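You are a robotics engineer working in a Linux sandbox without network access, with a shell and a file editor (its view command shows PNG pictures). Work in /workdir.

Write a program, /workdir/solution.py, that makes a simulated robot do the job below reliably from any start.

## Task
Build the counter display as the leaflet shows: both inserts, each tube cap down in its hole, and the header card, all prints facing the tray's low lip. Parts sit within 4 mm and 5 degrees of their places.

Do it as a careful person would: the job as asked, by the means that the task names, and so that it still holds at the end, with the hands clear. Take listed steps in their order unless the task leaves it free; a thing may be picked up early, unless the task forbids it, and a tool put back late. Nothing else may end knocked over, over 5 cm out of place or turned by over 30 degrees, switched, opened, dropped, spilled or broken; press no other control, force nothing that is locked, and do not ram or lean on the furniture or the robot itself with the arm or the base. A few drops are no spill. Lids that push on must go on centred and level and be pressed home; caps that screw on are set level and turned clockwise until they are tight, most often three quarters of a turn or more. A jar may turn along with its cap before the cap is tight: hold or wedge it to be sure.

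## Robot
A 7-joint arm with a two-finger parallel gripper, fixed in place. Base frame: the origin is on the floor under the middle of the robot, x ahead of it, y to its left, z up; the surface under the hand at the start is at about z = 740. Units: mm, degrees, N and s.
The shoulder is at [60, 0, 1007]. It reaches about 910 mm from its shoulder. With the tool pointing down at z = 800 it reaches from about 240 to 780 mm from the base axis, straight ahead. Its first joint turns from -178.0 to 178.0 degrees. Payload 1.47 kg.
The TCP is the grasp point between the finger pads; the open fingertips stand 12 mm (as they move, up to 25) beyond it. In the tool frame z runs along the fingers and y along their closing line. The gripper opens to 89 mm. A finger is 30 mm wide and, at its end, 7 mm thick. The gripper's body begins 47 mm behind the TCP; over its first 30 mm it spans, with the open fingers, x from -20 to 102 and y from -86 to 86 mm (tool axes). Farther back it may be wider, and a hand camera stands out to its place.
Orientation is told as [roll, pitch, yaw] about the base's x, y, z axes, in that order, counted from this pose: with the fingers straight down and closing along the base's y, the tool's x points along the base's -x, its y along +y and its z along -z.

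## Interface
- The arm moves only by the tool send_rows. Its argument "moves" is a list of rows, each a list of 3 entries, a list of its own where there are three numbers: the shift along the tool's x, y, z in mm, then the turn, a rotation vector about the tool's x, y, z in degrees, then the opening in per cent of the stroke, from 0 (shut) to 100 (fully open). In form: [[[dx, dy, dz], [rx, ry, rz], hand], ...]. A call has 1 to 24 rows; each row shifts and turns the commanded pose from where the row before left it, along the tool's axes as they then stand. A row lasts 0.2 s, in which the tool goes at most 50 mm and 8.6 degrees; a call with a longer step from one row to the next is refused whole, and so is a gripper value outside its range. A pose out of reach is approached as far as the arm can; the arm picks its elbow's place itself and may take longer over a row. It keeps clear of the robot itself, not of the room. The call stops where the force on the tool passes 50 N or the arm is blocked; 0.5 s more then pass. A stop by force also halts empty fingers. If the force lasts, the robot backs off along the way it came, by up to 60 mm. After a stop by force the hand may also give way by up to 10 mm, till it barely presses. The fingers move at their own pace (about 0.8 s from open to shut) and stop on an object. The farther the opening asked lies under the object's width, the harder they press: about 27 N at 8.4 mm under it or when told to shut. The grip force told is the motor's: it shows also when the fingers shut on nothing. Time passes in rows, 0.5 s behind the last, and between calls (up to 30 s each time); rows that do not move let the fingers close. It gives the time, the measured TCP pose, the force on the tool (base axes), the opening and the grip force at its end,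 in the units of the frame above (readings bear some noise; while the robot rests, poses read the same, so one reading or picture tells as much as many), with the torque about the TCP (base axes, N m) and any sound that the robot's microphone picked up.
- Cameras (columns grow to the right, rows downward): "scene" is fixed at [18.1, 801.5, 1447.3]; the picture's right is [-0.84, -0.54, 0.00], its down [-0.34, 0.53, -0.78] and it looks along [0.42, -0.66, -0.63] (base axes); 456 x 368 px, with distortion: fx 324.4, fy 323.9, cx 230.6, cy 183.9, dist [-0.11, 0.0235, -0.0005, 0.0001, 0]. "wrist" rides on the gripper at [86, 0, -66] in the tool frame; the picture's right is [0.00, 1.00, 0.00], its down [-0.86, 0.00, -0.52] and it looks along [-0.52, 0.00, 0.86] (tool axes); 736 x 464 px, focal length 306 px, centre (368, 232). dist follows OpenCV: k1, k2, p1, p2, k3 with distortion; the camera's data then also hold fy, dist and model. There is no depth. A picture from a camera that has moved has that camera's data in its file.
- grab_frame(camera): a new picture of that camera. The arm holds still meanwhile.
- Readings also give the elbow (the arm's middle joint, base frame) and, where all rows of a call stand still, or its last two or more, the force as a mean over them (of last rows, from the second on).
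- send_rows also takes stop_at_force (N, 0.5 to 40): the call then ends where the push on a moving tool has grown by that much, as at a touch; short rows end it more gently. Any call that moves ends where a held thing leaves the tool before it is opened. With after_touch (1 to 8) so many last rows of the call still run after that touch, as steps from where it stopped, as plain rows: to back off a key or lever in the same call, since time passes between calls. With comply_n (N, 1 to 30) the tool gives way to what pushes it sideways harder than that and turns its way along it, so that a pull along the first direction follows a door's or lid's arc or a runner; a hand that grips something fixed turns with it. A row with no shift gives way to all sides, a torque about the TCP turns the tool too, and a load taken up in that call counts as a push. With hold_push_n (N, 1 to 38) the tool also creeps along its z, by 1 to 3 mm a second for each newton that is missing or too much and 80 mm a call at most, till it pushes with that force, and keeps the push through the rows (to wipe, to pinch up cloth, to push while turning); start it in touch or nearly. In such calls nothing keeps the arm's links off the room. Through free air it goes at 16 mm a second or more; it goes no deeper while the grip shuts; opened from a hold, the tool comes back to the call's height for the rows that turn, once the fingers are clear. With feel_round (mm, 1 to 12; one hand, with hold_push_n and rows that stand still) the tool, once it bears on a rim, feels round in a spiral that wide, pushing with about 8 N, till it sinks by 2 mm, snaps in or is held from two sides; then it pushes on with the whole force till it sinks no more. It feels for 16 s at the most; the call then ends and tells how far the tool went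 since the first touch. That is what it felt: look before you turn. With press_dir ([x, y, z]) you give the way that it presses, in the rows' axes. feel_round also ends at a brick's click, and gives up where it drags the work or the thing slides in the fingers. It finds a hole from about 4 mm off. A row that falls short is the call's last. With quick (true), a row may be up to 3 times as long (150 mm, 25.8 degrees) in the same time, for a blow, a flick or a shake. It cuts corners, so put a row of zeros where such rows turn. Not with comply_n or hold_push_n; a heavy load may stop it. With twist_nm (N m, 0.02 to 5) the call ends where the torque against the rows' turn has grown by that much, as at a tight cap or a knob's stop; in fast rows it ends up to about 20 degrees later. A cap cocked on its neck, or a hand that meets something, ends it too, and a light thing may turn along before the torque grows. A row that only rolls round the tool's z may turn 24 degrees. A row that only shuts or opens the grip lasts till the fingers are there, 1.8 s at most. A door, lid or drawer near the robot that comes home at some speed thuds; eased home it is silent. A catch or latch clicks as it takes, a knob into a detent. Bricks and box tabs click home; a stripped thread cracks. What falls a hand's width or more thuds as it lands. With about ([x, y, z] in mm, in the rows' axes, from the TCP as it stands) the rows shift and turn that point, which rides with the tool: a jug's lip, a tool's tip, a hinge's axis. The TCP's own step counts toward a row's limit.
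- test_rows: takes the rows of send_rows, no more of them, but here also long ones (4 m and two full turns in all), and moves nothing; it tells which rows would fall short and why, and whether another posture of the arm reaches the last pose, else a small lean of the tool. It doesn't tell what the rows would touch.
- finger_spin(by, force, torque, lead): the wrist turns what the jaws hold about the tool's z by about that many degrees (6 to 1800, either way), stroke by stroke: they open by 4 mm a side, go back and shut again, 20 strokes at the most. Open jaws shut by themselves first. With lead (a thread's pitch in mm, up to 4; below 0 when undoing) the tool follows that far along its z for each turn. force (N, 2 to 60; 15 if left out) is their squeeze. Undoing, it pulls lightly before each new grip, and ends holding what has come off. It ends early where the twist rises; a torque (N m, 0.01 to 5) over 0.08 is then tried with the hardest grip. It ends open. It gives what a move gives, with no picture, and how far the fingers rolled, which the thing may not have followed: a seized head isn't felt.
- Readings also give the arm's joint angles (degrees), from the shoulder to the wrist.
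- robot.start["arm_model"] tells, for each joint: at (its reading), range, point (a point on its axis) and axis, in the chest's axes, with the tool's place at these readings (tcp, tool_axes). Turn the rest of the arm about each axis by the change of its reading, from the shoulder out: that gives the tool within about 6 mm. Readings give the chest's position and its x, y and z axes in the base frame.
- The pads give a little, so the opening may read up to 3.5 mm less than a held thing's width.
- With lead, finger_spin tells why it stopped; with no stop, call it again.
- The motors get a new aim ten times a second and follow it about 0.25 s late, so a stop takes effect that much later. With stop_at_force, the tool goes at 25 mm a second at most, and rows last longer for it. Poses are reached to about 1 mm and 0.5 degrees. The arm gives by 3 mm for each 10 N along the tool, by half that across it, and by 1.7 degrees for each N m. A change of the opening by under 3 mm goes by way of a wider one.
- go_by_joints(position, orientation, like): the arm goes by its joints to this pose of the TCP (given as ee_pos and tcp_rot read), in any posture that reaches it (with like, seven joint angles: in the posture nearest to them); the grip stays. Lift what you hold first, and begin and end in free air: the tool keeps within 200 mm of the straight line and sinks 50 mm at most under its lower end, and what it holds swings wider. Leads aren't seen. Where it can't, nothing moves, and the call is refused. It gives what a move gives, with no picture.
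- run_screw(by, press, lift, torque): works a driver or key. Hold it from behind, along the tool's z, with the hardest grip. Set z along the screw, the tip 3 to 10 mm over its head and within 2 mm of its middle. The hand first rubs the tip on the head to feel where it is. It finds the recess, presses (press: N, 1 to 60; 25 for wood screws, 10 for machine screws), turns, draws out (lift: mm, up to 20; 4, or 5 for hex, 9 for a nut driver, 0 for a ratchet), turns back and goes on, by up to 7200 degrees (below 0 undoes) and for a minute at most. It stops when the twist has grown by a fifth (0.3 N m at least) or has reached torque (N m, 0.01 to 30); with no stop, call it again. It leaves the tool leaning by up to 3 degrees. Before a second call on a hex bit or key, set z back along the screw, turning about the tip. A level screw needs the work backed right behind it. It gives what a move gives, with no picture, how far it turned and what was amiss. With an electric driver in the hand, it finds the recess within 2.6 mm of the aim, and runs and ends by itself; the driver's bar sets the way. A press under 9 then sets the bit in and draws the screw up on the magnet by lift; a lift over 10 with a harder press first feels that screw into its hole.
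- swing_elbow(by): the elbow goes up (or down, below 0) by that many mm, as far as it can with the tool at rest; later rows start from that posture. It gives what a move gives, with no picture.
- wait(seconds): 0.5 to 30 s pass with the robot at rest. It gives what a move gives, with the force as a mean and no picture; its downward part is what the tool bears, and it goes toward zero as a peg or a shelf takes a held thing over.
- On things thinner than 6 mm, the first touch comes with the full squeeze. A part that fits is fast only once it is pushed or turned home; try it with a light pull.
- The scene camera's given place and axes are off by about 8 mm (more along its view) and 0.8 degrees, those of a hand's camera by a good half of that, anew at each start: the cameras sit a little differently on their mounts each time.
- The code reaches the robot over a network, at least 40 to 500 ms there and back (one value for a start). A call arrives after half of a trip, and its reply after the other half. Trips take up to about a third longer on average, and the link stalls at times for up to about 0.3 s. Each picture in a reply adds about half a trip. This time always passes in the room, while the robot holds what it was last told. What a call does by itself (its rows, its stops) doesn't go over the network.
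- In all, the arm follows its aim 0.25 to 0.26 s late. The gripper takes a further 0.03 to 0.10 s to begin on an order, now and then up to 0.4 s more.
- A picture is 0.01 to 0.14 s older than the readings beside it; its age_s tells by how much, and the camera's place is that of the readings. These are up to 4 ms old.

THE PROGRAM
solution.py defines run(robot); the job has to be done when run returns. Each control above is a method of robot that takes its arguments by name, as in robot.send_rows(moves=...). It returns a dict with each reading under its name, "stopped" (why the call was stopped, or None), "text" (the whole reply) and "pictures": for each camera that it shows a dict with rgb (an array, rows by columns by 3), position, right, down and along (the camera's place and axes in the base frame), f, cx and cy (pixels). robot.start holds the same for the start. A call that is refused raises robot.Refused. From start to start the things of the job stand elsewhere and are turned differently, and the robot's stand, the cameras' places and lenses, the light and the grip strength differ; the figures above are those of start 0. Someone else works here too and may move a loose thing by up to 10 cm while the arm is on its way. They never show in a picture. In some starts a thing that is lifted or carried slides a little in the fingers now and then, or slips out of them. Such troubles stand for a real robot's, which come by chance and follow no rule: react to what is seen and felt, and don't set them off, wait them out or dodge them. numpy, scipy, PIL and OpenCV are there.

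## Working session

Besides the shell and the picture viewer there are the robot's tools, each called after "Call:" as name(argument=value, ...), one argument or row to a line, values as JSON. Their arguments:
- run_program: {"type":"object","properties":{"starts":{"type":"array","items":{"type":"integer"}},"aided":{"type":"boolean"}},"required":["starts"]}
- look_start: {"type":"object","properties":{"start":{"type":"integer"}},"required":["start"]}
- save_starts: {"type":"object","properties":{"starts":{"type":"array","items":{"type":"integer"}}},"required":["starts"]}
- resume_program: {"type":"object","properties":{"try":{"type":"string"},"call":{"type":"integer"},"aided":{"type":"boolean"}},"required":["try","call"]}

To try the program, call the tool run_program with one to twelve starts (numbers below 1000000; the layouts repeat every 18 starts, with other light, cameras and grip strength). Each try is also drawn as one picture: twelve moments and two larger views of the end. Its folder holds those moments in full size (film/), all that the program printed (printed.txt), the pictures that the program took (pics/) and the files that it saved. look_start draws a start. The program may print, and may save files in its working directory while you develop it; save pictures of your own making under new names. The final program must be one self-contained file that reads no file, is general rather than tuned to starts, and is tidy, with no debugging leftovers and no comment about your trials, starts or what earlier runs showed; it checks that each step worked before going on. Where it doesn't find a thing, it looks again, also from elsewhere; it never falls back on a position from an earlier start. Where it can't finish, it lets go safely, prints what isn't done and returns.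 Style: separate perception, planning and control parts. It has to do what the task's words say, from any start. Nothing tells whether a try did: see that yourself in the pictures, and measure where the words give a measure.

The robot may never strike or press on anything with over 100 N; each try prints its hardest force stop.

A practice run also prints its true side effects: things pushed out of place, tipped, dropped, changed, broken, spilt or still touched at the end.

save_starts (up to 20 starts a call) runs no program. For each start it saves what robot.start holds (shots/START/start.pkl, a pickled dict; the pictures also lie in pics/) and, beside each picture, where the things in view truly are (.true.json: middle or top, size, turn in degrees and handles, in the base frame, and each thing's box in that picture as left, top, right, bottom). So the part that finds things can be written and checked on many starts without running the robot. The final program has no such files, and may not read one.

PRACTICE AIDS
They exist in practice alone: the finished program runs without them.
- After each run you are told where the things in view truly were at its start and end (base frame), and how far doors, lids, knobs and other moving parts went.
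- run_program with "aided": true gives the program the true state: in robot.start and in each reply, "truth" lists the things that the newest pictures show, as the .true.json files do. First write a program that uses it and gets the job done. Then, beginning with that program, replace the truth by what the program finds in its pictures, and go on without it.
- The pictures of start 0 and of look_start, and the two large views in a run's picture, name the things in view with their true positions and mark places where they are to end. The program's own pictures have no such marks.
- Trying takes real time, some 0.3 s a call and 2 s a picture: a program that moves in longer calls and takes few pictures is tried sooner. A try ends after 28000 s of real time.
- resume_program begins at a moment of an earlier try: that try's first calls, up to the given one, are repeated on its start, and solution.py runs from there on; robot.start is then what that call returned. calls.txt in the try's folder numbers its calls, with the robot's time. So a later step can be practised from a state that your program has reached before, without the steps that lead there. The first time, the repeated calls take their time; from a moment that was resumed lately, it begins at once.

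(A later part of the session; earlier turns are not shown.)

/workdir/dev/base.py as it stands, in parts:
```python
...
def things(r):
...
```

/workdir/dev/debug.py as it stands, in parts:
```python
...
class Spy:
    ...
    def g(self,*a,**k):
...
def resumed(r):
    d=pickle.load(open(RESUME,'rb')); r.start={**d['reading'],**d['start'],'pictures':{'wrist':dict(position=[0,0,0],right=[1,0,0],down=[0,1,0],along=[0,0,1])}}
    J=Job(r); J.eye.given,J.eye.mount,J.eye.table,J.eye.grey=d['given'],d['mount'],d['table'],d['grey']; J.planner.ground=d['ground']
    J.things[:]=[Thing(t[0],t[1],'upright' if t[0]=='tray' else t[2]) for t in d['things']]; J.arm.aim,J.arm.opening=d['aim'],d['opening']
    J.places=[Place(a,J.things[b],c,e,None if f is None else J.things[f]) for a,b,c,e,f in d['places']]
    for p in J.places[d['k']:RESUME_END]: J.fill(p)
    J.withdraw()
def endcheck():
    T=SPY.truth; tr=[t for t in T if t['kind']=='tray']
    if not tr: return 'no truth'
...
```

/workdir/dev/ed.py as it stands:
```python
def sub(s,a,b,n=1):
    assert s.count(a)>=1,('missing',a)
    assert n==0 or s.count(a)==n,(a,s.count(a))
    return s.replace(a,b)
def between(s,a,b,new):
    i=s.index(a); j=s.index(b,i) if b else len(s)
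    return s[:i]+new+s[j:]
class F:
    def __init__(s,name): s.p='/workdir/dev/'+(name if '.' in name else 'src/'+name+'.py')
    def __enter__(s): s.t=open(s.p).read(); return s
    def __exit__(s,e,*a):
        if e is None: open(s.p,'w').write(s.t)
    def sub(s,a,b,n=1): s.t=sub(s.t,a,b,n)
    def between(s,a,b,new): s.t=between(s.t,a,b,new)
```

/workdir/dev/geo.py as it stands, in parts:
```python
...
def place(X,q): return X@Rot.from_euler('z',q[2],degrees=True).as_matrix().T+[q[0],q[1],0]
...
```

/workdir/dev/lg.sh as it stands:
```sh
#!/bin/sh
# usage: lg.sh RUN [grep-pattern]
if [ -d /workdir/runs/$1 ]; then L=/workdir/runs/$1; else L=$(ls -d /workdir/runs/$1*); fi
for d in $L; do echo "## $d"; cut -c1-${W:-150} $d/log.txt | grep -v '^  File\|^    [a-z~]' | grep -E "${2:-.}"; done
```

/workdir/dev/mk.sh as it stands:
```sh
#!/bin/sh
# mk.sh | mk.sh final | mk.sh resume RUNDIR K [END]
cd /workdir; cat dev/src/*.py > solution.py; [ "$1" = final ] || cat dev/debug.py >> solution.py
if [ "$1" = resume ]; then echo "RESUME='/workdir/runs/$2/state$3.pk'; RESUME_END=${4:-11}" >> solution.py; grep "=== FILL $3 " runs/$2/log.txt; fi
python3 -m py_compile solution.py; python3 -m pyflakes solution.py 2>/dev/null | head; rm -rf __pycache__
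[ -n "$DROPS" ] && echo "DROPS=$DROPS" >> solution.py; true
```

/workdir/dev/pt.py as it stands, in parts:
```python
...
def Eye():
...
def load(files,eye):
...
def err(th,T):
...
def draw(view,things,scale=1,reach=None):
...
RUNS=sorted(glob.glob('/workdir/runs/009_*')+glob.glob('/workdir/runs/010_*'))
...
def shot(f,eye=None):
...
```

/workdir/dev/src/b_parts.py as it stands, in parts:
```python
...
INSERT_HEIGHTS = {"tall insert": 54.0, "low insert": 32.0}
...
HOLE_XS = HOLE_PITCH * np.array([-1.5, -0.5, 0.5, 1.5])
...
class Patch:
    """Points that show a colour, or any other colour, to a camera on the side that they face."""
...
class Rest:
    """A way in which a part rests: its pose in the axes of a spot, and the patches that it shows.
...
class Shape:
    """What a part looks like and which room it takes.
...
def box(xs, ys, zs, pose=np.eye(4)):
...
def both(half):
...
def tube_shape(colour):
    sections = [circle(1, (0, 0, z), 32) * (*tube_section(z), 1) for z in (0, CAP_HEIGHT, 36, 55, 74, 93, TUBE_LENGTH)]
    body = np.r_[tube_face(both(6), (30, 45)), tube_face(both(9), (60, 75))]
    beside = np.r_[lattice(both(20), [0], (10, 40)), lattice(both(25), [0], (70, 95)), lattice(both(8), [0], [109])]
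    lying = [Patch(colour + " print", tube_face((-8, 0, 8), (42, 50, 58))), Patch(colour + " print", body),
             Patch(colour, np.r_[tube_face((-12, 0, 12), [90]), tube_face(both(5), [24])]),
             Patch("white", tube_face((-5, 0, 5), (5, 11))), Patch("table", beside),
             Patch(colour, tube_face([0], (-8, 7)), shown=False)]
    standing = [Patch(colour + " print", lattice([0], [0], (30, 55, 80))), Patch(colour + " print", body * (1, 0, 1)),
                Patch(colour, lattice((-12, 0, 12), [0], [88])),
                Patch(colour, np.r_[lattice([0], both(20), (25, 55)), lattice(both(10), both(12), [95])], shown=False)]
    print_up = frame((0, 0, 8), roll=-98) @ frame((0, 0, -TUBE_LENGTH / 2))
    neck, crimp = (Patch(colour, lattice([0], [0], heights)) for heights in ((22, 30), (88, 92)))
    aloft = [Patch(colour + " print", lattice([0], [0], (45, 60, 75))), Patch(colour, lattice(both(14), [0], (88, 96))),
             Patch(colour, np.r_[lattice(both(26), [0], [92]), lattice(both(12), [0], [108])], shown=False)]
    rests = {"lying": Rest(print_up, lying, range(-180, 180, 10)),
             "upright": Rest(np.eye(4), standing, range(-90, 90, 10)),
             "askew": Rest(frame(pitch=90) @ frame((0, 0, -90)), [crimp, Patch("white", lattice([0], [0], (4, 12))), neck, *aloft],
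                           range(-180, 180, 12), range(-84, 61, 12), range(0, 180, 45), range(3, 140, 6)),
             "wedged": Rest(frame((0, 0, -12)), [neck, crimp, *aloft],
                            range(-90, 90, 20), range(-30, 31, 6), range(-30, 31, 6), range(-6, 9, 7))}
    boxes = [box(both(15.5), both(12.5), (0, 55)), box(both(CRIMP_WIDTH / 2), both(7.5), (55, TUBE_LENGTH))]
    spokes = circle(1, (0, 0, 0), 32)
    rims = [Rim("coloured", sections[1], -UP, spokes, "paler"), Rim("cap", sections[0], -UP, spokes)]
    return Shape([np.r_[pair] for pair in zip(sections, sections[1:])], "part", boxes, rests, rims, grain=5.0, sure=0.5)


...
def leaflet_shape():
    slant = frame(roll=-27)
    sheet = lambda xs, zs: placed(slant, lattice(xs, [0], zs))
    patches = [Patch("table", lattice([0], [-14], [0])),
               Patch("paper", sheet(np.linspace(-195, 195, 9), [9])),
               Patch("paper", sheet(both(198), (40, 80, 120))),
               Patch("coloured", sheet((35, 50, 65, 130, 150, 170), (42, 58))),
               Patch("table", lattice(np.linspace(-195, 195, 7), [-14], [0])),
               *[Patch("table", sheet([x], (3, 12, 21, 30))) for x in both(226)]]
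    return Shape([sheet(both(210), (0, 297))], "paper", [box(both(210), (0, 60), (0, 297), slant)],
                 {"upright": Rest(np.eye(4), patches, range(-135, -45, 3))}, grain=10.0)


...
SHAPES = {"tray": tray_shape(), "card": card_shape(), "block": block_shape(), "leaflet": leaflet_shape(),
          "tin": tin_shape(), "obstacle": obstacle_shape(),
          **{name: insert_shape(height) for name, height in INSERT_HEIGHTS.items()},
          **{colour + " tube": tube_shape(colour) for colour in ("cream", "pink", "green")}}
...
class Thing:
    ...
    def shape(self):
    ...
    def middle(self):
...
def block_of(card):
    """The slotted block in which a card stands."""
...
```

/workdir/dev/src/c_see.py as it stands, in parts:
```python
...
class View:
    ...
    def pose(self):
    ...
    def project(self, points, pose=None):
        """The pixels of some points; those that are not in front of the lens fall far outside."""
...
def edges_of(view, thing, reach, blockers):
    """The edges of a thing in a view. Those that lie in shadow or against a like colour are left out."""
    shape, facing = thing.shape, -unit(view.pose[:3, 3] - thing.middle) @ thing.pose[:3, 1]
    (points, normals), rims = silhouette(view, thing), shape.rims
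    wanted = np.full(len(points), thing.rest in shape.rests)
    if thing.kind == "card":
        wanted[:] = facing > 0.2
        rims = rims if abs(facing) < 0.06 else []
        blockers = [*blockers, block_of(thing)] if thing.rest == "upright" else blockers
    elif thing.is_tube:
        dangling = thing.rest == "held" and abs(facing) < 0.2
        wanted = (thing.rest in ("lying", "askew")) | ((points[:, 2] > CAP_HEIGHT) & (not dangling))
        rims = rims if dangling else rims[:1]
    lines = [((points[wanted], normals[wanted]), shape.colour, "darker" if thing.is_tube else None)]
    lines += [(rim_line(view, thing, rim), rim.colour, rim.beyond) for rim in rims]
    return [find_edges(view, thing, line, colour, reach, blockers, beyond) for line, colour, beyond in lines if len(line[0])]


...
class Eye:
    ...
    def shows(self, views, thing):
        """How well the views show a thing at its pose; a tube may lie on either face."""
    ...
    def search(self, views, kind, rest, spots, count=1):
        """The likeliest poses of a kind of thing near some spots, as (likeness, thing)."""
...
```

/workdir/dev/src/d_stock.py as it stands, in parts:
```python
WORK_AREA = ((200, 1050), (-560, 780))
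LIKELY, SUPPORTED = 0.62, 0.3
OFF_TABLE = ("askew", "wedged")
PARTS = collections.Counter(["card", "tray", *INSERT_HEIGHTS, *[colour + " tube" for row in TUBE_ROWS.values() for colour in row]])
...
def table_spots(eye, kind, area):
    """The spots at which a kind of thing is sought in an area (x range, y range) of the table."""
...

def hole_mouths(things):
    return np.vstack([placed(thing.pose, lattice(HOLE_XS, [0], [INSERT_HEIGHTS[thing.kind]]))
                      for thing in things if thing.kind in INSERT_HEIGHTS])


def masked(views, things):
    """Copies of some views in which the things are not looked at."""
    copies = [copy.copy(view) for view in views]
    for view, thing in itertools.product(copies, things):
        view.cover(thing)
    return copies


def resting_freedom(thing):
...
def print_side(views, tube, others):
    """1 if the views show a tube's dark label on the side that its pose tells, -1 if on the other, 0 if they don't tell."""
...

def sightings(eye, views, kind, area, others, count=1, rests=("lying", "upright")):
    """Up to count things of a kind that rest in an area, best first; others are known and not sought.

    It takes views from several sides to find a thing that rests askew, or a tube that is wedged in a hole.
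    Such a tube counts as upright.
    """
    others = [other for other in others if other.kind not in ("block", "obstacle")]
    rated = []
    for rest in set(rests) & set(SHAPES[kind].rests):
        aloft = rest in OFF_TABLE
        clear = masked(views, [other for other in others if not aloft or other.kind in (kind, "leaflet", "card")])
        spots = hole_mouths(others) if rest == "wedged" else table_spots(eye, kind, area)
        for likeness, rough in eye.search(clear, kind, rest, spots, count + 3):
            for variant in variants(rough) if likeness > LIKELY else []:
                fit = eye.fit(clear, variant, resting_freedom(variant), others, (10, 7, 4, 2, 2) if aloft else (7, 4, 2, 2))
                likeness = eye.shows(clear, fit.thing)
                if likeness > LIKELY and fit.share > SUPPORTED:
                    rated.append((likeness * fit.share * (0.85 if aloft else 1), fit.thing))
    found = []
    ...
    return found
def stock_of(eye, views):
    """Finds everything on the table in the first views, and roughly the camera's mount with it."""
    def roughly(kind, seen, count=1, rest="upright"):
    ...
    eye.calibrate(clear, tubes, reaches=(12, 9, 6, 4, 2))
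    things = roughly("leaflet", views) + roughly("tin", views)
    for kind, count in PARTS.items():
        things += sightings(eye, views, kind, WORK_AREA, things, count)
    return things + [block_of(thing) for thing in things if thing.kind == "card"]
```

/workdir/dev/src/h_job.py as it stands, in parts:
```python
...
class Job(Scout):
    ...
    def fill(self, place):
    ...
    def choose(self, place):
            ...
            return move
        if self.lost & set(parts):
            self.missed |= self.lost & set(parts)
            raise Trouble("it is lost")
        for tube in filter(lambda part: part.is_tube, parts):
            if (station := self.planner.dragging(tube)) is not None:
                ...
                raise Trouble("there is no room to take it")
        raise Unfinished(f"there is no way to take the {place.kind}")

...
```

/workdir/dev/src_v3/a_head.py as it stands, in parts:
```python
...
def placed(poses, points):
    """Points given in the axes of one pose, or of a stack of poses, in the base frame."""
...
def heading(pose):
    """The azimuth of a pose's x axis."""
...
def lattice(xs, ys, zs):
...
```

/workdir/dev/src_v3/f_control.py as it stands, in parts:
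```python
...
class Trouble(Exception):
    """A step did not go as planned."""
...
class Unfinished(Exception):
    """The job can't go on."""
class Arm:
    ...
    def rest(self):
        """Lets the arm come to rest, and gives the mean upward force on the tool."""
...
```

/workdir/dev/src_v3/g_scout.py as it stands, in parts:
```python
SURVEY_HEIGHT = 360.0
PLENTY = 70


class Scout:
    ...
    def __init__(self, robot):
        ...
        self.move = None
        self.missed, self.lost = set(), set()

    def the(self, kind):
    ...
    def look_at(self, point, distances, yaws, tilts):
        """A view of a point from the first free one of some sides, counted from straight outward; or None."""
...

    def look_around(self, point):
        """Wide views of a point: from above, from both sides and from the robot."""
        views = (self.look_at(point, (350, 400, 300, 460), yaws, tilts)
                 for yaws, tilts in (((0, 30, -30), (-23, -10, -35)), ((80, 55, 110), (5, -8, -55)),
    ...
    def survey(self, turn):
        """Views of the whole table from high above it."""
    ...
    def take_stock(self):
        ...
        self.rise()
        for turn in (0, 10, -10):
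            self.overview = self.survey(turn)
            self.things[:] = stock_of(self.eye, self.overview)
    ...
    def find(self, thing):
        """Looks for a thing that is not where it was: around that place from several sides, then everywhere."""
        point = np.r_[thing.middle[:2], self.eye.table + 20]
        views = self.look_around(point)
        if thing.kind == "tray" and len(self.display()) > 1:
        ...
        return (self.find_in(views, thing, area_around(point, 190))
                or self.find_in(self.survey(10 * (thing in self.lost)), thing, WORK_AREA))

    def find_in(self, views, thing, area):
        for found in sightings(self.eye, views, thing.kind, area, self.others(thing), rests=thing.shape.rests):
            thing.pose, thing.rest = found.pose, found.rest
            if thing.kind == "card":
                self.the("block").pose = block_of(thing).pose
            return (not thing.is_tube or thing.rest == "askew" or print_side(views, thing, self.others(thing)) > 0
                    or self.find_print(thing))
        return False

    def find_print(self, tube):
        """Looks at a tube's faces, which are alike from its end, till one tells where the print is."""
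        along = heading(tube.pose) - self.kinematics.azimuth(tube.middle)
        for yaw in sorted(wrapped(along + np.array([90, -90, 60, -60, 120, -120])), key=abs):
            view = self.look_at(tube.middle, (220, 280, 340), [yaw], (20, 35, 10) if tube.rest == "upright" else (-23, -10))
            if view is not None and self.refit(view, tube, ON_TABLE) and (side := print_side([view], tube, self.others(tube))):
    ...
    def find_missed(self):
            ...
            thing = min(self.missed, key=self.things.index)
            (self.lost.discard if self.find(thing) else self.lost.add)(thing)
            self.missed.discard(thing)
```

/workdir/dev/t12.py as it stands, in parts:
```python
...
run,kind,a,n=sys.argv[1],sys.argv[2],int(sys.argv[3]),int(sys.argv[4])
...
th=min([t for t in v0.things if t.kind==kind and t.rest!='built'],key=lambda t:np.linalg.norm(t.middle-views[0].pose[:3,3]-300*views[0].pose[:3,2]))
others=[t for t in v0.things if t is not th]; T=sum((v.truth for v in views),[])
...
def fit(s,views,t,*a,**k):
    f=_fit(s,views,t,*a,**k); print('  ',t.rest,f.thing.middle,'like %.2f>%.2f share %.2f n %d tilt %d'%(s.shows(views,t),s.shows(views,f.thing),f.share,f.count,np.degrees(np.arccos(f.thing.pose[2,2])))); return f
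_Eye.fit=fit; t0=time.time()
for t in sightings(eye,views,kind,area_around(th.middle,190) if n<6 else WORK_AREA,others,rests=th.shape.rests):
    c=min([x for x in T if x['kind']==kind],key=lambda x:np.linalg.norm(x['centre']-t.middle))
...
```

```bash
cd /workdir; sed -i "s/np.degrees(np.arccos(f.thing.pose\[2,2\])))); return f/np.degrees(np.arccos(f.thing.pose[2,2]))),[round(float(s.likeness(views,[p],f.thing.pose[None])[0]),2) for p in t.shape.rests[t.rest].patches]) if f.count>25 else 0; return f/" dev/t12.py; python3 dev/t12.py 026 'cream tube' 70 4;  python3 dev/t12.py 026 'cream tube' 74 7; cat > /tmp/v.py <<'EOF'
exec(open('/workdir/dev/pt.py').read())
ims=[]
for k in (70,72,73,76,77,80):
    v=shot('/workdir/runs/026_start38/p%03d.pkl'%k); c=v.project(np.array([[660,15,815.]]))[0].astype(int); h=60
    row=[]
    for im in (v.d['pic']['rgb'][:,:,::-1],cv2.cvtColor(v.maps['cream'],cv2.COLOR_GRAY2BGR)):
        row.append(cv2.resize(cv2.copyMakeBorder(im,400,400,400,400,0)[c[1]+400-h:c[1]+400+h,c[0]+400-h:c[0]+400+h],None,fx=1.6,fy=1.6))
    ims.append(np.vstack(row))
cv2.imwrite('/workdir/view/a.png',np.hstack(ims))
EOF
python3 /tmp/v.py
```

```text
   wedged [659.11  14.23 815.26] like 0.82>0.69 share 0.49 n 119 tilt 22 [0.23, 0.87, 0.94, 0.92, 0.91]
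FOUND upright [-0.89 -0.77  1.26] yaw -1 tilt 23 print 1.0
t 2.9
   wedged [654.95  16.74 815.47] like 0.77>0.59 share 0.51 n 156 tilt 22 [0.12, 0.84, 0.94, 0.88, 0.82]
t 6.4
```

View /workdir/view/a.png

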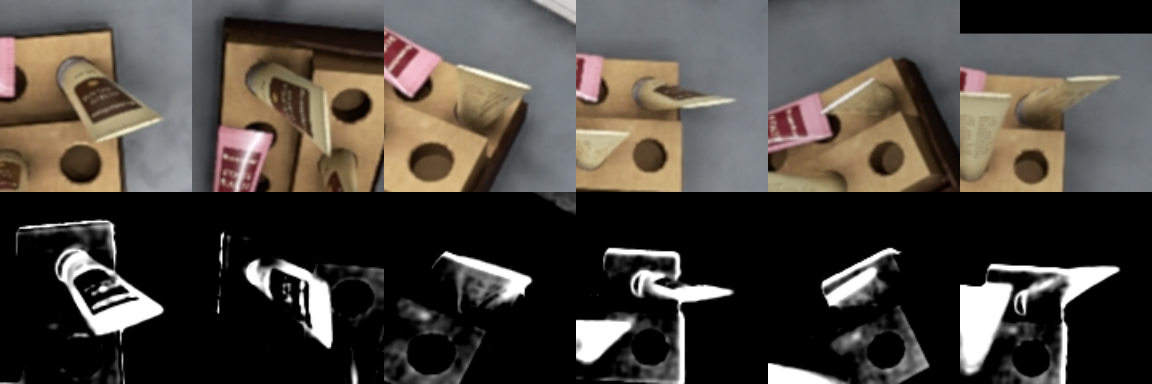

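```bash
cd /workdir; cat > /tmp/e.py <<'EOF'
exec(open('/workdir/dev/ed.py').read())
with F('b_parts') as f:
    f.sub('neck, crimp = (Patch(colour, lattice([0], [0], heights)) for heights in ((22, 30), (88, 92)))',
          'neck, crimp = Patch(colour + " print", lattice([0], [0], (22, 30))), Patch(colour, lattice([0], [0], (88, 92)))')
with F('d_stock') as f:
    f.sub('LIKELY, SUPPORTED = 0.62, 0.3\n','LIKELY, SUPPORTED, FEW_EDGES = 0.62, 0.3, 22\n')
    f.sub('if likeness > LIKELY and fit.share > SUPPORTED:','if likeness > LIKELY and fit.share > SUPPORTED and fit.count > FEW_EDGES:')
EOF
python3 /tmp/e.py; python3 dev/t12.py 026 'pink tube' 4 4; python3 dev/t12.py 026 'cream tube' 70 4;  python3 dev/t12.py 026 'cream tube' 74 7; python3 dev/t12.py 026 'cream tube' 85 7; cat > dev/t13.py <<'EOF'
exec(open('/workdir/dev/pt.py').read())
for run in RUNS[int(sys.argv[1]):int(sys.argv[2])]:
    eye=Eye(); views,T=load(sorted(glob.glob(run+'/s?.pkl')),eye); W=stock_of(eye,views)
    r=[(eye.fit(masked(views,[o for o in W if o is not t and o.kind!='block']),t,resting_freedom(t),[o for o in W if o is not t],(2,)),t) for t in W if t.kind in PARTS]
    f,t=min(r,key=lambda x:x[0].count); g,u=min(r,key=lambda x:x[0].share)
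    print(run[-2:],len(r),t.kind,f.count,u.kind,'%.2f'%g.share,'like %.2f'%min(eye.shows(views,t) for _,t in r),'maxerr',np.max([np.abs(err(t,T)) for _,t in r],0).round(),end=' | ')
EOF
(python3 dev/t13.py 0 9 > /tmp/a.txt & python3 dev/t13.py 9 18 > /tmp/b.txt; wait); cat /tmp/a.txt /tmp/b.txt
```

```text
   wedged [598.75 125.53 837.28] like 0.91>0.83 share 0.42 n 111 tilt 23 [0.7, 0.91, 0.87, 0.92, 0.78]
FOUND upright [-0.25 -0.47  0.28] yaw 0 tilt 24 print 1.0
t 2.1
   wedged [659.15  14.2  815.29] like 0.93>0.91 share 0.48 n 116 tilt 22 [0.91, 0.87, 0.94, 0.92, 0.9]
   wedged [629.9   11.33 810.68] like 0.82>0.78 share 0.18 n 33 tilt 28 [0.91, 0.81, 0.87, 0.64, 0.69]
FOUND upright [-0.85 -0.8   1.29] yaw -1 tilt 23 print 1.0
t 3.0
   wedged [654.86  16.8  815.36] like 0.90>0.88 share 0.51 n 157 tilt 22 [0.91, 0.84, 0.94, 0.88, 0.82]
   wedged [630.38   6.68 806.94] like 0.75>0.76 share 0.18 n 52 tilt 46 [0.91, 0.79, 0.77, 0.66, 0.69]
   wedged [608.8   36.25 819.52] like 0.56>0.41 share 0.26 n 58 tilt 33 [0.91, 0.09, 0.94, 0.17, 0.89]
FOUND upright [-5.14  1.8   1.36] yaw -177 tilt 23 print 0
t 6.7
   wedged [611.79  27.78 830.65] like 0.89>0.60 share 0.44 n 46 tilt 13 [0.91, 0.28, 0.94, 0.47, 0.65]
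   wedged [659.33  15.01 812.98] like 0.87>0.82 share 0.46 n 81 tilt 23 [0.91, 0.91, 0.94, 0.95, 0.49]
FOUND upright [-0.67  0.01 -1.02] yaw 179 tilt 23 print 0
t 14.7
19 12 card 193 cream tube 0.73 like 0.92 maxerr [1. 1. 1.] | 20 12 cream tube 229 green tube 0.76 like 0.85 maxerr [1. 1. 1.] | 21 12 cream tube 72 cream tube 0.58 like 0.89 maxerr [2. 2. 0.] | 22 12 cream tube 205 cream tube 0.65 like 0.89 maxerr [2. 1. 1.] | 24 12 card 136 tray 0.49 like 0.69 maxerr [3. 7. 1.] | 25 12 green tube 257 cream tube 0.70 like 0.92 maxerr [2. 1. 1.] | 26 12 cream tube 205 cream tube 0.72 like 0.92 maxerr [2. 1. 0.] | 27 12 cream tube 114 cream tube 0.66 like 0.89 maxerr [2. 2. 0.] | 28 12 cream tube 189 tray 0.54 like 0.91 maxerr [2. 2. 1.] | 18 12 cream tube 193 cream tube 0.69 like 0.86 maxerr [1. 2. 1.] | 23 12 card 223 cream tube 0.62 like 0.85 maxerr [2. 2. 1.] | 29 12 cream tube 221 pink tube 0.78 like 0.90 maxerr [1. 1. 1.] | 30 12 card 124 cream tube 0.77 like 0.90 maxerr [1. 1. 1.] | 31 12 cream tube 201 cream tube 0.69 like 0.88 maxerr [3. 3. 1.] | 32 12 cream tube 63 tray 0.59 like 0.90 maxerr [1. 1. 1.] | 33 12 pink tube 212 tray 0.63 like 0.93 maxerr [1. 2. 1.] | 34 12 cream tube 263 cream tube 0.74 like 0.89 maxerr [2. 2. 1.] | 35 12 card 112 cream tube 0.73 like 0.89 maxerr [2. 2. 1.] | 
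```

```bash
cd /workdir; cat > /tmp/e.py <<'EOF'
exec(open('/workdir/dev/ed.py').read())
with F('g_scout') as f:
    f.sub("PLENTY = 70\n","SEARCH_TURNS = (0, 10, -10, 5)\nPLENTY = 70\n")
    f.sub("self.missed, self.lost = set(), set()","self.missed, self.lost = set(), collections.Counter()")
    f.sub('''    def look_around(self, point):
        """Wide views of a point: from above, from both sides and from the robot."""
        views = (self.look_at(point, (350, 400, 300, 460), yaws, tilts)''','''    def look_around(self, point, turn=0):
        """Wide views of a point: from above, from both sides and from the robot."""
        views = (self.look_at(point, (350, 400, 300, 460), np.add(yaws, turn), tilts)''')
    f.sub("        for turn in (0, 10, -10):\n","        for turn in SEARCH_TURNS:\n")
    f.sub('''        point = np.r_[thing.middle[:2], self.eye.table + 20]
        views = self.look_around(point)''','''        point, turn = np.r_[thing.middle[:2], self.eye.table + 30], SEARCH_TURNS[self.lost[thing] % len(SEARCH_TURNS)]
        views = self.look_around(point, 3 * turn)''')
    f.sub("self.find_in(self.survey(10 * (thing in self.lost)), thing, WORK_AREA))","self.find_in(self.survey(turn), thing, WORK_AREA))")
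    f.sub('''            (self.lost.discard if self.find(thing) else self.lost.add)(thing)
''','''            if self.find(thing):
                del self.lost[thing]
            else:
                self.lost[thing] += 1
''')
with F('h_job') as f:
    f.sub('''        if self.lost & set(parts):
            self.missed |= self.lost & set(parts)
            raise Trouble("it is lost")''','''        lost = {part for part in parts if 0 < self.lost[part] < len(SEARCH_TURNS)}
        if lost:
            self.missed |= lost
            raise Trouble("it is lost")''')
    f.sub('for tube in filter(lambda part: part.is_tube, parts):','for tube in (part for part in parts if part.is_tube and part not in self.lost):')
    f.sub('raise Unfinished(f"there is no way to take the {place.kind}")','raise Unfinished(f"there is no {place.kind} that can be found and taken")')
with F('debug.py') as f:
    f.sub("    for p in J.places[d['k']:RESUME_END]: J.fill(p)\n","    try:\n        for p in J.places[d['k']:RESUME_END]: J.fill(p)\n    except Unfinished as e: print('Stopped',e)\n")
EOF
python3 /tmp/e.py; DROPS="{2:[(0,0,0)],3:[(0,0,-8)],4:[(-1,2,0)],5:[(0,-56,0),(25,-20,70)],6:[(0,0,0),(0,25,80)],7:[(-47,0,0)]}" dev/mk.sh resume 023_start38 2 8
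```

```text
 162   280 === FILL 2 pink tube [70.5  0.  36. ]
```

Call:
resume_program(
  try="023_start38",
  call=162,
  aided=true,
)

```text
start 38: the program ran to its end; ended at 1576 s after 683 calls; force stops 0; side effects: none; picture: runs/027_start38/film.png
truly, at the start (base frame, mm): display tray middle [635.0, 79.0, 759.0], turned 100.0 degrees; tall display insert middle [730.0, 348.0, 767.0], turned 101.0 degrees; low display insert middle [606.0, 310.0, 756.0], turned -74.0 degrees; header card middle [594.0, -248.0, 848.0], turned -99.0 degrees; body cream travel tube middle [543.0, 479.0, 748.0], turned -89.0 degrees; body cream travel tube middle [434.0, -193.0, 748.0], turned -97.0 degrees; foot balm travel tube middle [437.0, 269.0, 748.0], turned -92.0 degrees; foot balm travel tube middle [440.0, -359.0, 748.0], turned -120.0 degrees; foot balm travel tube middle [441.0, -76.0, 748.0], turned -103.0 degrees; hand cream travel tube middle [464.0, 330.0, 748.0], turned -91.0 degrees; hand cream travel tube middle [482.0, -265.0, 748.0], turned -97.0 degrees; hand cream travel tube middle [458.0, 149.0, 748.0], turned -60.0 degrees
truly, at the end (base frame, mm): display tray middle [634.0, 78.0, 759.0], turned 100.0 degrees; tall display insert middle [609.0, 75.0, 771.0], turned 100.0 degrees; low display insert middle [666.0, 84.0, 760.0], turned -80.0 degrees; header card middle [594.0, -248.0, 848.0], turned -99.0 degrees; body cream travel tube middle [637.0, 35.0, 848.0], turned 100.0 degrees; body cream travel tube middle [613.0, 51.0, 830.0], turned 100.0 degrees; foot balm travel tube middle [596.0, 145.0, 830.0], turned 100.0 degrees; foot balm travel tube middle [604.0, 97.0, 830.0], turned 100.0 degrees; foot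 balm travel tube middle [525.0, 121.0, 748.0], turned -2.0 degrees; hand cream travel tube middle [464.0, 330.0, 748.0], turned -91.0 degrees; hand cream travel tube middle [482.0, -265.0, 748.0], turned -97.0 degrees; hand cream travel tube middle [458.0, 149.0, 748.0], turned -60.0 degrees
['Stopped there is no cream tube that can be found and taken'] troubles 8 finds 9 misfits 0
calls 683 pics 111 sim 1576 real 596 cpu 104  END card [316.3, 161.0, 2.0] rest [236.5, 160.0, 98.0]
```

```bash
cd /workdir; W=150 dev/lg.sh 027 'DROP|fell|TROUBLE|found|take.*(askew|upright .*->)|confirm|enter False|DRAG|MISSED|Stopped' | sed 's/np.float64//g' | grep -v "TROUBLE dropped" | head -75
```

```text
## /workdir/runs/027_start38
  19   307 take pink tube upright [482.7 -74.8 790.4] -> built [598.  143.6 830.4] top cost 0/0/14
  31   331 === DROP 2 (0, 0, 0)
  38   338   fell [([61.0, 101.0, 8.0], -102, 98)]
  55   371   found True lying [524.1 121.2 748.4] err [-0.9  0.2  0.4  0.3] tilt 98
  74   412 take pink tube upright [607.7 275.2 790.4] -> built [597.4 144.1 830.4] top cost 0/8/18
 110   468   confirm True err [-0.1 -0.   0.4 -0. ] tilt 0
 131   512 take pink tube upright [482.7 -74.8 790.4] -> built [605.1  97.7 830.4] top cost 0/0/13
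 143   536 === DROP 3 (0, 0, -8)
 151   544   fell [([7.0, 26.0, 97.0], -1, 23)]
 168   578   found True upright [604.9  80.6 837.4] err [-4.1 -0.4  0.4  1.7] tilt 23
 168   578 take pink tube upright [604.9  80.6 837.4] -> built [605.2  97.5 830.4] top cost 0/0/7
 193   616   confirm True err [-0.4  0.7  0.4 -0. ] tilt 0
 213   654 take cream tube upright [482.7 -99.8 790.4] -> built [612.7  51.5 830.4] top cost 0/0/13
 226   679 === DROP 4 (-1, 2, 0)
 233   687   fell [([-11.0, -0.0, 91.0], 12, 43)]
 250   720   found True askew [636.4  68.5 831.9] err [-0.6  0.5  0.9 -0.8] tilt 43
 250   720 take cream tube askew [636.4  68.5 831.9] -> askew [482.7 -24.8 789.3] anyhow cost 37/0/36
 283   786   found True lying [485.5 -34.5 748.4] err [-0.5 -0.5  0.4 -0.5] tilt 98
 320   861 take cream tube upright [482.7 -49.8 790.4] -> built [612.   51.5 830.4] top cost 0/0/12
 345   900   confirm True err [-0.5  0.2  0.4  0. ] tilt 0
 381   966 take cream tube upright [607.7 275.2 790.4] -> built [620.6   5.1 830.4] top cost 0/0/11
 393   992 === DROP 5 (0, -56, 0)
 400  1000   fell [([-71.0, -31.0, 68.0], 0, 0)]
 418  1035   found True upright [677.2  13.8 809.2] err [-0.8 -0.2  1.2 -0.2] tilt 0
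 418  1035 take cream tube upright [677.2  13.8 809.2] -> built [620.9   5.1 830.4] top cost 0/0/5
 430  1060 === DROP 5 (25, -20, 70)
 438  1069   fell [([-43.0, 6.0, 108.0], 0, 0)]
 498  1186   found False upright [690.8  78.5 790.4] err [  53.8   43.5  -57.6 -179.6] tilt 0
 498  1186   TROUBLE it is lost
 558  1303   found False lying [851.7 -15.4 748.4] err [214.7 -50.4 -99.6 163.4] tilt 0
 558  1303   TROUBLE it is lost
 612  1413   found False lying [852.1 -14.6 748.4] err [215.1 -49.6 -99.6 164.3] tilt 0
 612  1413   TROUBLE it is lost
 682  1561   found False upright [621.2  16.5 833.1] err [ -15.8  -18.5  -14.9 -174.7] tilt 0
Stopped there is no cream tube that can be found and taken
```

```bash
cd /workdir; python3 - <<'EOF'
import pickle,glob
for f in sorted(glob.glob('/workdir/runs/027_start38/p*.pkl')):
    c=pickle.load(open(f,'rb'))['call']
    if 436<c<565: print(f[-8:-4],c,end='; ')
EOF
cat > /tmp/v.py <<'EOF'
exec(open('/workdir/dev/pt.py').read())
ims=[]
for k,p in [(k,(637,35,848.)) for k in (58,59,60,61)]+[(k,(851,-15,748.)) for k in (76,77,78,79)]:
    v=shot('/workdir/runs/027_start38/p%03d.pkl'%k); c=v.project(np.array([p]))[0].astype(int).clip(-200,900); h=80
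    im=cv2.copyMakeBorder(v.d['pic']['rgb'][:,:,::-1],600,600,600,600,0)[c[1]+600-h:c[1]+600+h,c[0]+600-h:c[0]+600+h]
    ims.append(cv2.resize(im,None,fx=1.6,fy=1.6))
cv2.imwrite('/workdir/view/a.png',np.vstack([np.hstack(ims[:4]),np.hstack(ims[4:])]))
EOF
python3 /tmp/v.py
```

```text
p053 438; p054 443; p055 447; p056 451; p057 456; p058 460; p059 465; p060 470; p061 474; p062 478; p063 482; p064 486; p065 490; p066 494; p067 498; p068 503; p069 507; p070 512; p071 517; p072 521; p073 525; p074 529; p075 534; p076 538; p077 542; p078 546; p079 550; p080 554; p081 558; p082 563; 
```

View /workdir/view/a.png

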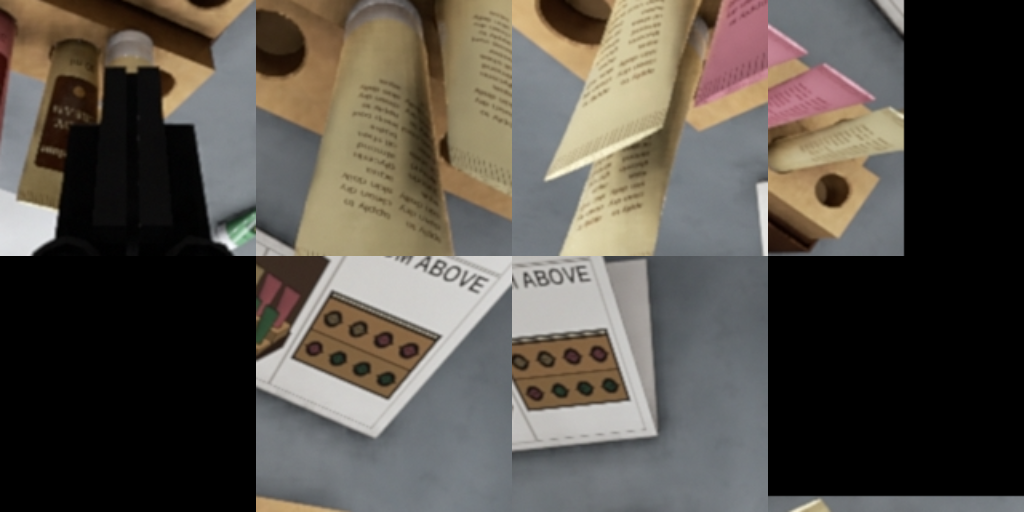

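```bash
cd /workdir; cat > /tmp/v.py <<'EOF'
exec(open('/workdir/dev/pt.py').read())
ims=[]
for k in (77,78,74,54):
    v=shot('/workdir/runs/027_start38/p%03d.pkl'%k); L=v.get('leaflet')
    ims.append(cv2.resize(draw(v,[L]),None,fx=0.75,fy=0.75))
print(L.pose[:3,3],heading(L.pose),[t for t in v.truth if t['kind']=='leaflet'])
cv2.imwrite('/workdir/view/a.png',np.vstack([np.hstack(ims[:2]),np.hstack(ims[2:])]))
for f in sorted(glob.glob('/workdir/runs/02[3-5]*/state2.pk')):
    d=pickle.load(open(f,'rb')); L=[t for t in d['things'] if t[0]=='leaflet']; T=None
    for p in sorted(glob.glob(f[:-9]+'p0[0-1]*.pkl')):
        T=T or next((t for t in pickle.load(open(p,'rb'))['truth'] if t['kind']=='leaflet'),None)
    print(f[14:25],[(placed(l[1],np.array([[0,96.5,132.]]))[0].round(),round(heading(l[1]))) for l in L],T and (T['centre'],T['yaw']))
EOF
python3 /tmp/v.py
```

```text
[821.75 186.5  740.38] -93.9 [{'name': 'display leaflet', 'centre': [916.0, 178.0, 873.0], 'size': [420.0, 193.0, 265.0], 'yaw': -96.0, 'tilt': 0, 'foot_top_z': [740.0, 1005.0], 'kind': 'leaflet'}]
023_start1/ [(array([924., 242., 872.]), -78)] ([914.0, 239.0, 873.0], -84.0)
023_start38 [(array([918., 180., 872.]), -94)] ([916.0, 178.0, 873.0], -96.0)
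023_start39 [(array([938., 298., 872.]), -94)] ([937.0, 300.0, 873.0], -95.0)
023_start40 [(array([787., 348., 872.]), -83)] ([789.0, 350.0, 873.0], -84.0)
024_start1/ [(array([925., 248., 872.]), -79)] ([914.0, 239.0, 873.0], -84.0)
024_start40 [(array([791., 346., 872.]), -82)] ([789.0, 350.0, 873.0], -84.0)
025_start36 [(array([748., 292., 872.]), -81)] ([749.0, 293.0, 873.0], -81.0)
025_start41 [(array([775., 398., 872.]), -85)] ([773.0, 399.0, 873.0], -86.0)
025_start42 [(array([805., 277., 872.]), -87)] ([805.0, 280.0, 873.0], -89.0)
025_start43 [(array([855., 226., 872.]), -91)] ([852.0, 227.0, 873.0], -94.0)
025_start44 [(array([939., 303., 872.]), -101)] ([939.0, 308.0, 873.0], -102.0)
```

View /workdir/view/a.png

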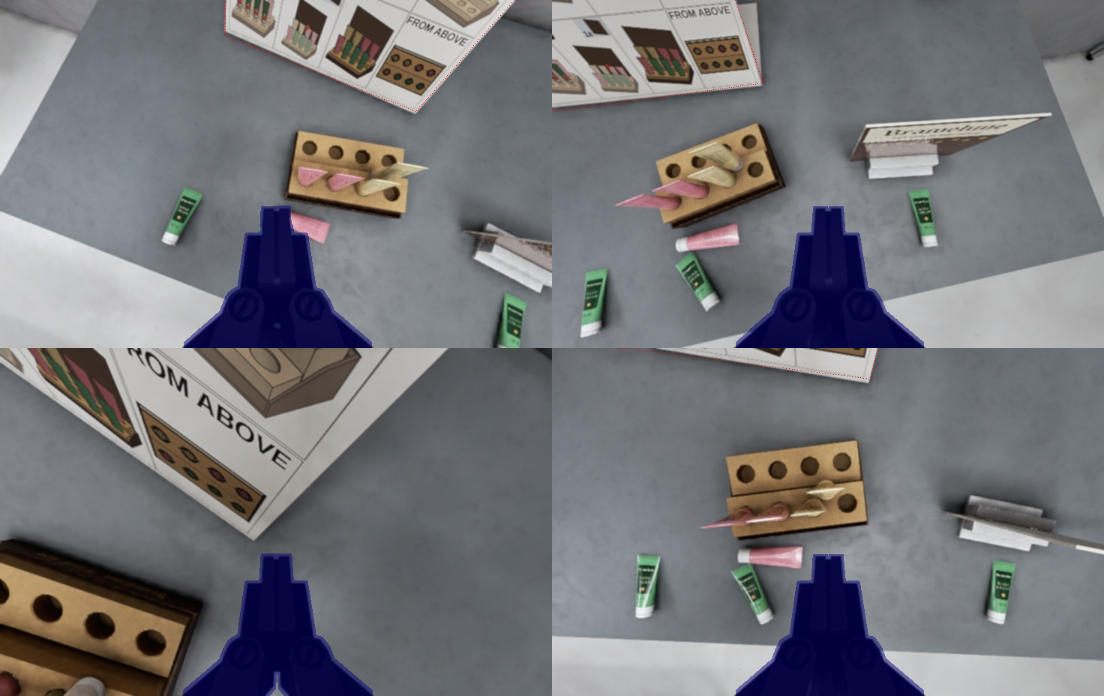

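```bash
cd /workdir; W=200 dev/lg.sh 027 | awk '$1>=436 && $1<=560' | cut -c1-130;  python3 dev/t12.py 027 'cream tube' 54 4; python3 dev/t12.py 027 'cream tube' 68 4; python3 dev/t12.py 027 'cream tube' 75 7
```

```text
 438  1069   fell [([-43.0, 6.0, 108.0], 0, 0)]
 438  1069   TROUBLE dropped
 439  1071 FIND cream tube [637.9  32.6 748.4]
 456  1103   display p057 True (np.int64(467), np.float64(0.81)) moved [ 0.5 -0.1] [ 1.6  0.5  0.4 -0.1] [-0.2 -0.4  0.4 -0.2] [ 0
 460  1114   refit p058 cream tube False 0.32 moved [0. 0. 0.] err [  53.8   43.5  -57.6 -179.6] tilt 0
 465  1125   refit p059 cream tube False 0.13 moved [0. 0. 0.] err [  53.8   43.5  -57.6 -179.6] tilt 0
 470  1139   refit p060 cream tube False 0.06 moved [0. 0. 0.] err [  53.8   43.5  -57.6 -179.6] tilt 0
 498  1186   found False upright [690.8  78.5 790.4] err [  53.8   43.5  -57.6 -179.6] tilt 0
 498  1186   TROUBLE it is lost
 499  1196 FIND cream tube [690.8  78.5 790.4]
 517  1231   display p071 True (np.int64(374), np.float64(0.89)) moved [-1.3 -0.4] [ 0.4  0.1  0.4 -0.1] [-0.3 -0.6  0.4 -0.2] [ 0
 521  1241   refit p072 cream tube True 0.62 moved [ 1.3  3.5 -5.9] err [214.9 -48.5 -99.6 164.7] tilt 0
 525  1247   refit p073 cream tube True 0.62 moved [ 0.2 -0.6 -0.6] err [215.1 -49.6 -99.6 164.1] tilt 0
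 529  1254   refit p074 cream tube True 0.62 moved [-0.3 -0.2 -0.8] err [214.7 -50.4 -99.6 163.4] tilt 0
 558  1303   found False lying [851.7 -15.4 748.4] err [214.7 -50.4 -99.6 163.4] tilt 0
 558  1303   TROUBLE it is lost
 559  1314 FIND cream tube [851.7 -15.4 748.4]
   askew [622.16  11.21 907.15] like 0.64>0.60 share 0.12 n 41 tilt 153 [0.86, 0.39, 0.49, 0.84, 0.66, 0.5]
   wedged [626.15  19.39 842.87] like 0.90>0.71 share 0.33 n 69 tilt 26 [0.91, 0.54, 0.88, 0.51, 0.78]
   wedged [655.34  50.22 820.31] like 0.76>0.72 share 0.24 n 56 tilt 32 [0.91, 0.67, 0.94, 0.51, 0.67]
   wedged [661.11  21.21 788.68] like 0.72>0.59 share 0.23 n 42 tilt 45 [0.91, 0.61, 0.92, 0.17, 0.79]
   wedged [669.    98.82 801.8 ] like 0.70>0.49 share 0.27 n 52 tilt 22 [0.91, 0.28, 0.79, 0.18, 0.83]
FOUND upright [-10.85 -15.61  -5.13] yaw -157 tilt 0 print 0
t 3.0
   wedged [630.26  19.87 851.93] like 0.86>0.69 share 0.30 n 63 tilt 18 [0.91, 0.9, 0.5, 0.66, 0.59]
   wedged [659.45  13.9  789.85] like 0.79>0.54 share 0.18 n 31 tilt 44 [0.91, 0.19, 0.94, 0.35, 0.83]
   wedged [659.45  50.83 799.57] like 0.70>0.55 share 0.27 n 59 tilt 31 [0.91, 0.31, 0.94, 0.33, 0.6]
   lying [850.83 -11.91 748.38] like 0.62>0.74 share 0.36 n 29 tilt 98 [0.6, 0.62, 0.49, 0.35, 0.9, 0.84]
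FOUND lying [213.83 -46.91 -99.62] yaw 171 tilt 0 print 0
t 3.1
   wedged [623.34  24.11 851.07] like 0.89>0.91 share 0.29 n 92 tilt 23 [0.88, 0.91, 0.94, 0.91, 0.92]
   wedged [658.24  51.9  823.71] like 0.83>0.78 share 0.21 n 48 tilt 34 [0.77, 0.8, 0.94, 0.72, 0.69]
   wedged [663.48  24.28 789.94] like 0.81>0.77 share 0.26 n 30 tilt 43 [0.91, 0.61, 0.94, 0.67, 0.77]
   wedged [663.16  89.98 793.14] like 0.65>0.60 share 0.19 n 32 tilt 39 [0.49, 0.58, 0.89, 0.45, 0.67]
t 7.5
```

```bash
cd /workdir; cat > /tmp/e.py <<'EOF'
exec(open('/workdir/dev/ed.py').read())
with F('b_parts') as f:
    f.sub('''    return Shape([sheet(both(210), (0, 297))], "paper", [box(both(210), (0, 60), (0, 297), slant)],
                 {"upright": Rest(np.eye(4), patches, range(-135, -45, 3))}, grain=10.0)''','''    corners = np.r_[sheet(both(210), (0, 297)), lattice(both(210), [193], [0])]
    boxes = [box(both(210), (0, 60), (0, 297), slant), box(both(210), (60, 193), (0, 110))]
    return Shape([corners], "paper", boxes, {"upright": Rest(np.eye(4), patches, range(-135, -45, 3))}, grain=10.0)''')
with F('c_see') as f:
    f.sub('''    wanted = np.full(len(points), thing.rest in shape.rests)
''','''    wanted, colour = np.full(len(points), thing.rest in shape.rests), shape.colour
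''')
    f.sub('''        rims = rims if dangling else rims[:1]
    lines = [((points[wanted], normals[wanted]), shape.colour,''','''        rims = rims if dangling else rims[:1]
        colour = thing.kind.replace("tube", "print") if thing.rest in ("upright", "wedged") else colour
    lines = [((points[wanted], normals[wanted]), colour,''')
with F('d_stock') as f:
    f.between('def hole_mouths(things):','def masked(','''def insert_spots(things, xs, ys):
    """Spots on the tops of the inserts among some things."""
    return [placed(thing.pose, lattice(xs, ys, [INSERT_HEIGHTS[thing.kind]])) for thing in things if thing.kind in INSERT_HEIGHTS]


def resting_spots(eye, kind, rest, area, others):
    """Where a thing may rest. A tube may also stand on an insert, or be wedged in one of its holes."""
    if rest == "wedged":
        return np.vstack(insert_spots(others, HOLE_XS, [0]))
    perched = rest == "upright" and kind.endswith("tube")
    return np.vstack([table_spots(eye, kind, area), *insert_spots(others if perched else [], range(-90, 91, 5), range(-25, 26, 5))])


''')
    f.sub('''        aloft = rest in OFF_TABLE
        clear = masked(views, [other for other in others if not aloft or other.kind in (kind, "leaflet", "card")])
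        spots = hole_mouths(others) if rest == "wedged" else table_spots(eye, kind, area)
        for likeness, rough in eye.search(clear, kind, rest, spots, count + 3):''','''        aloft = rest in OFF_TABLE or (rest == "upright" and kind.endswith("tube"))
        clear = masked(views, [other for other in others if not aloft or other.kind in (kind, "leaflet", "card")])
        for likeness, rough in eye.search(clear, kind, rest, resting_spots(eye, kind, rest, area, others), count + 3):''')
    f.sub('if likeness > LIKELY and fit.share > SUPPORTED and fit.count > FEW_EDGES:','if likeness > LIKELY and fit.count > FEW_EDGES and fit.share * (likeness if rough.is_tube else 1) > SUPPORTED:')
    f.sub('''    things = roughly("leaflet", views) + roughly("tin", views)
    for kind, count in PARTS.items():
        things += sightings(eye, views, kind, WORK_AREA, things, count)''','''    things = roughly("leaflet", views) + roughly("tin", views)
    for kind, count in PARTS.items():
        things += sightings(eye, views, kind, WORK_AREA, things, [next(iter(SHAPES[kind].rests))], count)''')
    f.sub('def sightings(eye, views, kind, area, others, count=1, rests=("lying", "upright")):','def sightings(eye, views, kind, area, others, rests, count=1):')
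    f.sub('for rest in set(rests) & set(SHAPES[kind].rests):','for rest in rests:')
with F('g_scout') as f:
    f.between('    def find_in(self','    def find_print(','''    def find_in(self, views, thing, area):
        """Tells whether some views show a thing in an area, and if so notes how it rests there."""
        before = thing.pose, thing.rest
        for found in sightings(self.eye, views, thing.kind, area, self.others(thing), thing.shape.rests):
            thing.pose, thing.rest = found.pose, found.rest
            if thing.kind == "card":
                self.the("block").pose = block_of(thing).pose
            if (not thing.is_tube or thing.rest == "askew" or print_side(views, thing, self.others(thing)) > 0
                    or self.find_print(thing)):
                return True
        thing.pose, thing.rest = before
        return False

''')
with F('t12.py') as f:
    f.sub("rests=th.shape.rests","th.shape.rests")
EOF
python3 /tmp/e.py; dev/mk.sh; for a in "027 cream 54 4" "027 cream 68 4" "027 cream 75 7" "026 pink 4 4" "026 cream 70 4"; do set -- $a; python3 dev/t12.py $1 "$2 tube" $3 $4 | cut -c1-110; done
```

```text
   upright [637.15  35.03 848.38] like 0.92>0.91 share 0.55 n 118 tilt 0 [0.94, 0.98, 0.93, 0.81]
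   upright [689.04  64.41 790.38] like 0.85>0.75 share 0.32 n 49 tilt 0 [0.94, 0.97, 0.45, 0.78]
   upright [635.21 -11.04 790.38] like 0.77>0.67 share 0.21 n 27 tilt 0 [0.94, 0.95, 0.24, 0.93]
   askew [622.16  11.21 907.15] like 0.64>0.60 share 0.12 n 41 tilt 153 [0.86, 0.39, 0.49, 0.84, 0.66, 0.5]
   wedged [626.09  19.01 842.12] like 0.90>0.68 share 0.29 n 61 tilt 25 [0.91, 0.56, 0.88, 0.52, 0.62]
   wedged [655.7   50.77 820.8 ] like 0.76>0.71 share 0.21 n 48 tilt 31 [0.91, 0.56, 0.94, 0.59, 0.64]
   wedged [660.48  20.22 787.37] like 0.72>0.64 share 0.19 n 32 tilt 47 [0.91, 0.58, 0.9, 0.28, 0.79]
   wedged [669.11  98.46 801.51] like 0.70>0.49 share 0.27 n 52 tilt 23 [0.91, 0.28, 0.79, 0.17, 0.81]
FOUND upright [0.15 0.03 0.38] yaw 180 tilt 0 print 0
t 5.7
   upright [637.32  34.98 848.38] like 0.92>0.89 share 0.39 n 80 tilt 0 [0.94, 0.98, 0.91, 0.73]
   upright [615.47  -5.12 790.38] like 0.80>0.55 share 0.33 n 28 tilt 0 [0.94, 0.98, 0.12, 0.83]
   wedged [630.69  20.32 851.85] like 0.86>0.69 share 0.31 n 65 tilt 17 [0.91, 0.9, 0.5, 0.66, 0.59]
   wedged [659.12  50.53 797.89] like 0.70>0.57 share 0.23 n 49 tilt 33 [0.91, 0.35, 0.94, 0.34, 0.59]
FOUND upright [ 0.32 -0.02  0.38] yaw 178 tilt 0 print 0
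t 3.4
   upright [626.78  26.02 848.38] like 0.88>0.82 share 0.18 n 44 tilt 0 [0.88, 0.98, 0.85, 0.61]
   upright [680.21  37.98 790.38] like 0.80>0.78 share 0.17 n 32 tilt 0 [0.94, 0.92, 0.61, 0.7]
   upright [652.47  49.2  826.38] like 0.79>0.75 share 0.16 n 34 tilt 0 [0.88, 0.93, 0.68, 0.58]
   wedged [626.44  22.79 849.47] like 0.89>0.89 share 0.24 n 77 tilt 22 [0.81, 0.91, 0.94, 0.93, 0.87]
   wedged [658.21  51.95 823.48] like 0.83>0.78 share 0.22 n 50 tilt 34 [0.77, 0.8, 0.94, 0.72, 0.69]
   wedged [663.52  19.62 793.85] like 0.81>0.73 share 0.21 n 27 tilt 36 [0.91, 0.76, 0.94, 0.78, 0.41]
   wedged [663.5   90.29 793.72] like 0.65>0.58 share 0.20 n 34 tilt 38 [0.49, 0.51, 0.89, 0.47, 0.62]
t 10.2
   upright [598.74 127.21 848.38] like 0.83>0.75 share 0.21 n 53 tilt 0 [0.82, 0.81, 0.59, 0.82]
   wedged [598.49 125.69 837.42] like 0.91>0.83 share 0.60 n 158 tilt 23 [0.7, 0.91, 0.87, 0.92, 0.78]
FOUND upright [-0.51 -0.31  0.42] yaw 0 tilt 24 print 1.0
t 2.2
   upright [648.15  -0.25 826.38] like 0.87>0.83 share 0.26 n 59 tilt 0 [0.94, 0.98, 0.65, 0.8]
   upright [666.21  24.28 790.38] like 0.78>0.72 share 0.19 n 30 tilt 0 [0.94, 0.98, 0.37, 0.82]
   upright [625.64  29.25 790.38] like 0.73>0.52 share 0.25 n 26 tilt 0 [0.94, 0.98, 0.1, 0.83]
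   wedged [659.12  14.14 815.28] like 0.93>0.91 share 0.49 n 119 tilt 22 [0.91, 0.87, 0.94, 0.92, 0.91]
   wedged [630.17  11.23 810.97] like 0.82>0.77 share 0.19 n 35 tilt 29 [0.91, 0.81, 0.87, 0.63, 0.69]
FOUND upright [-0.88 -0.86  1.28] yaw -1 tilt 23 print 1.0
t 2.6
```

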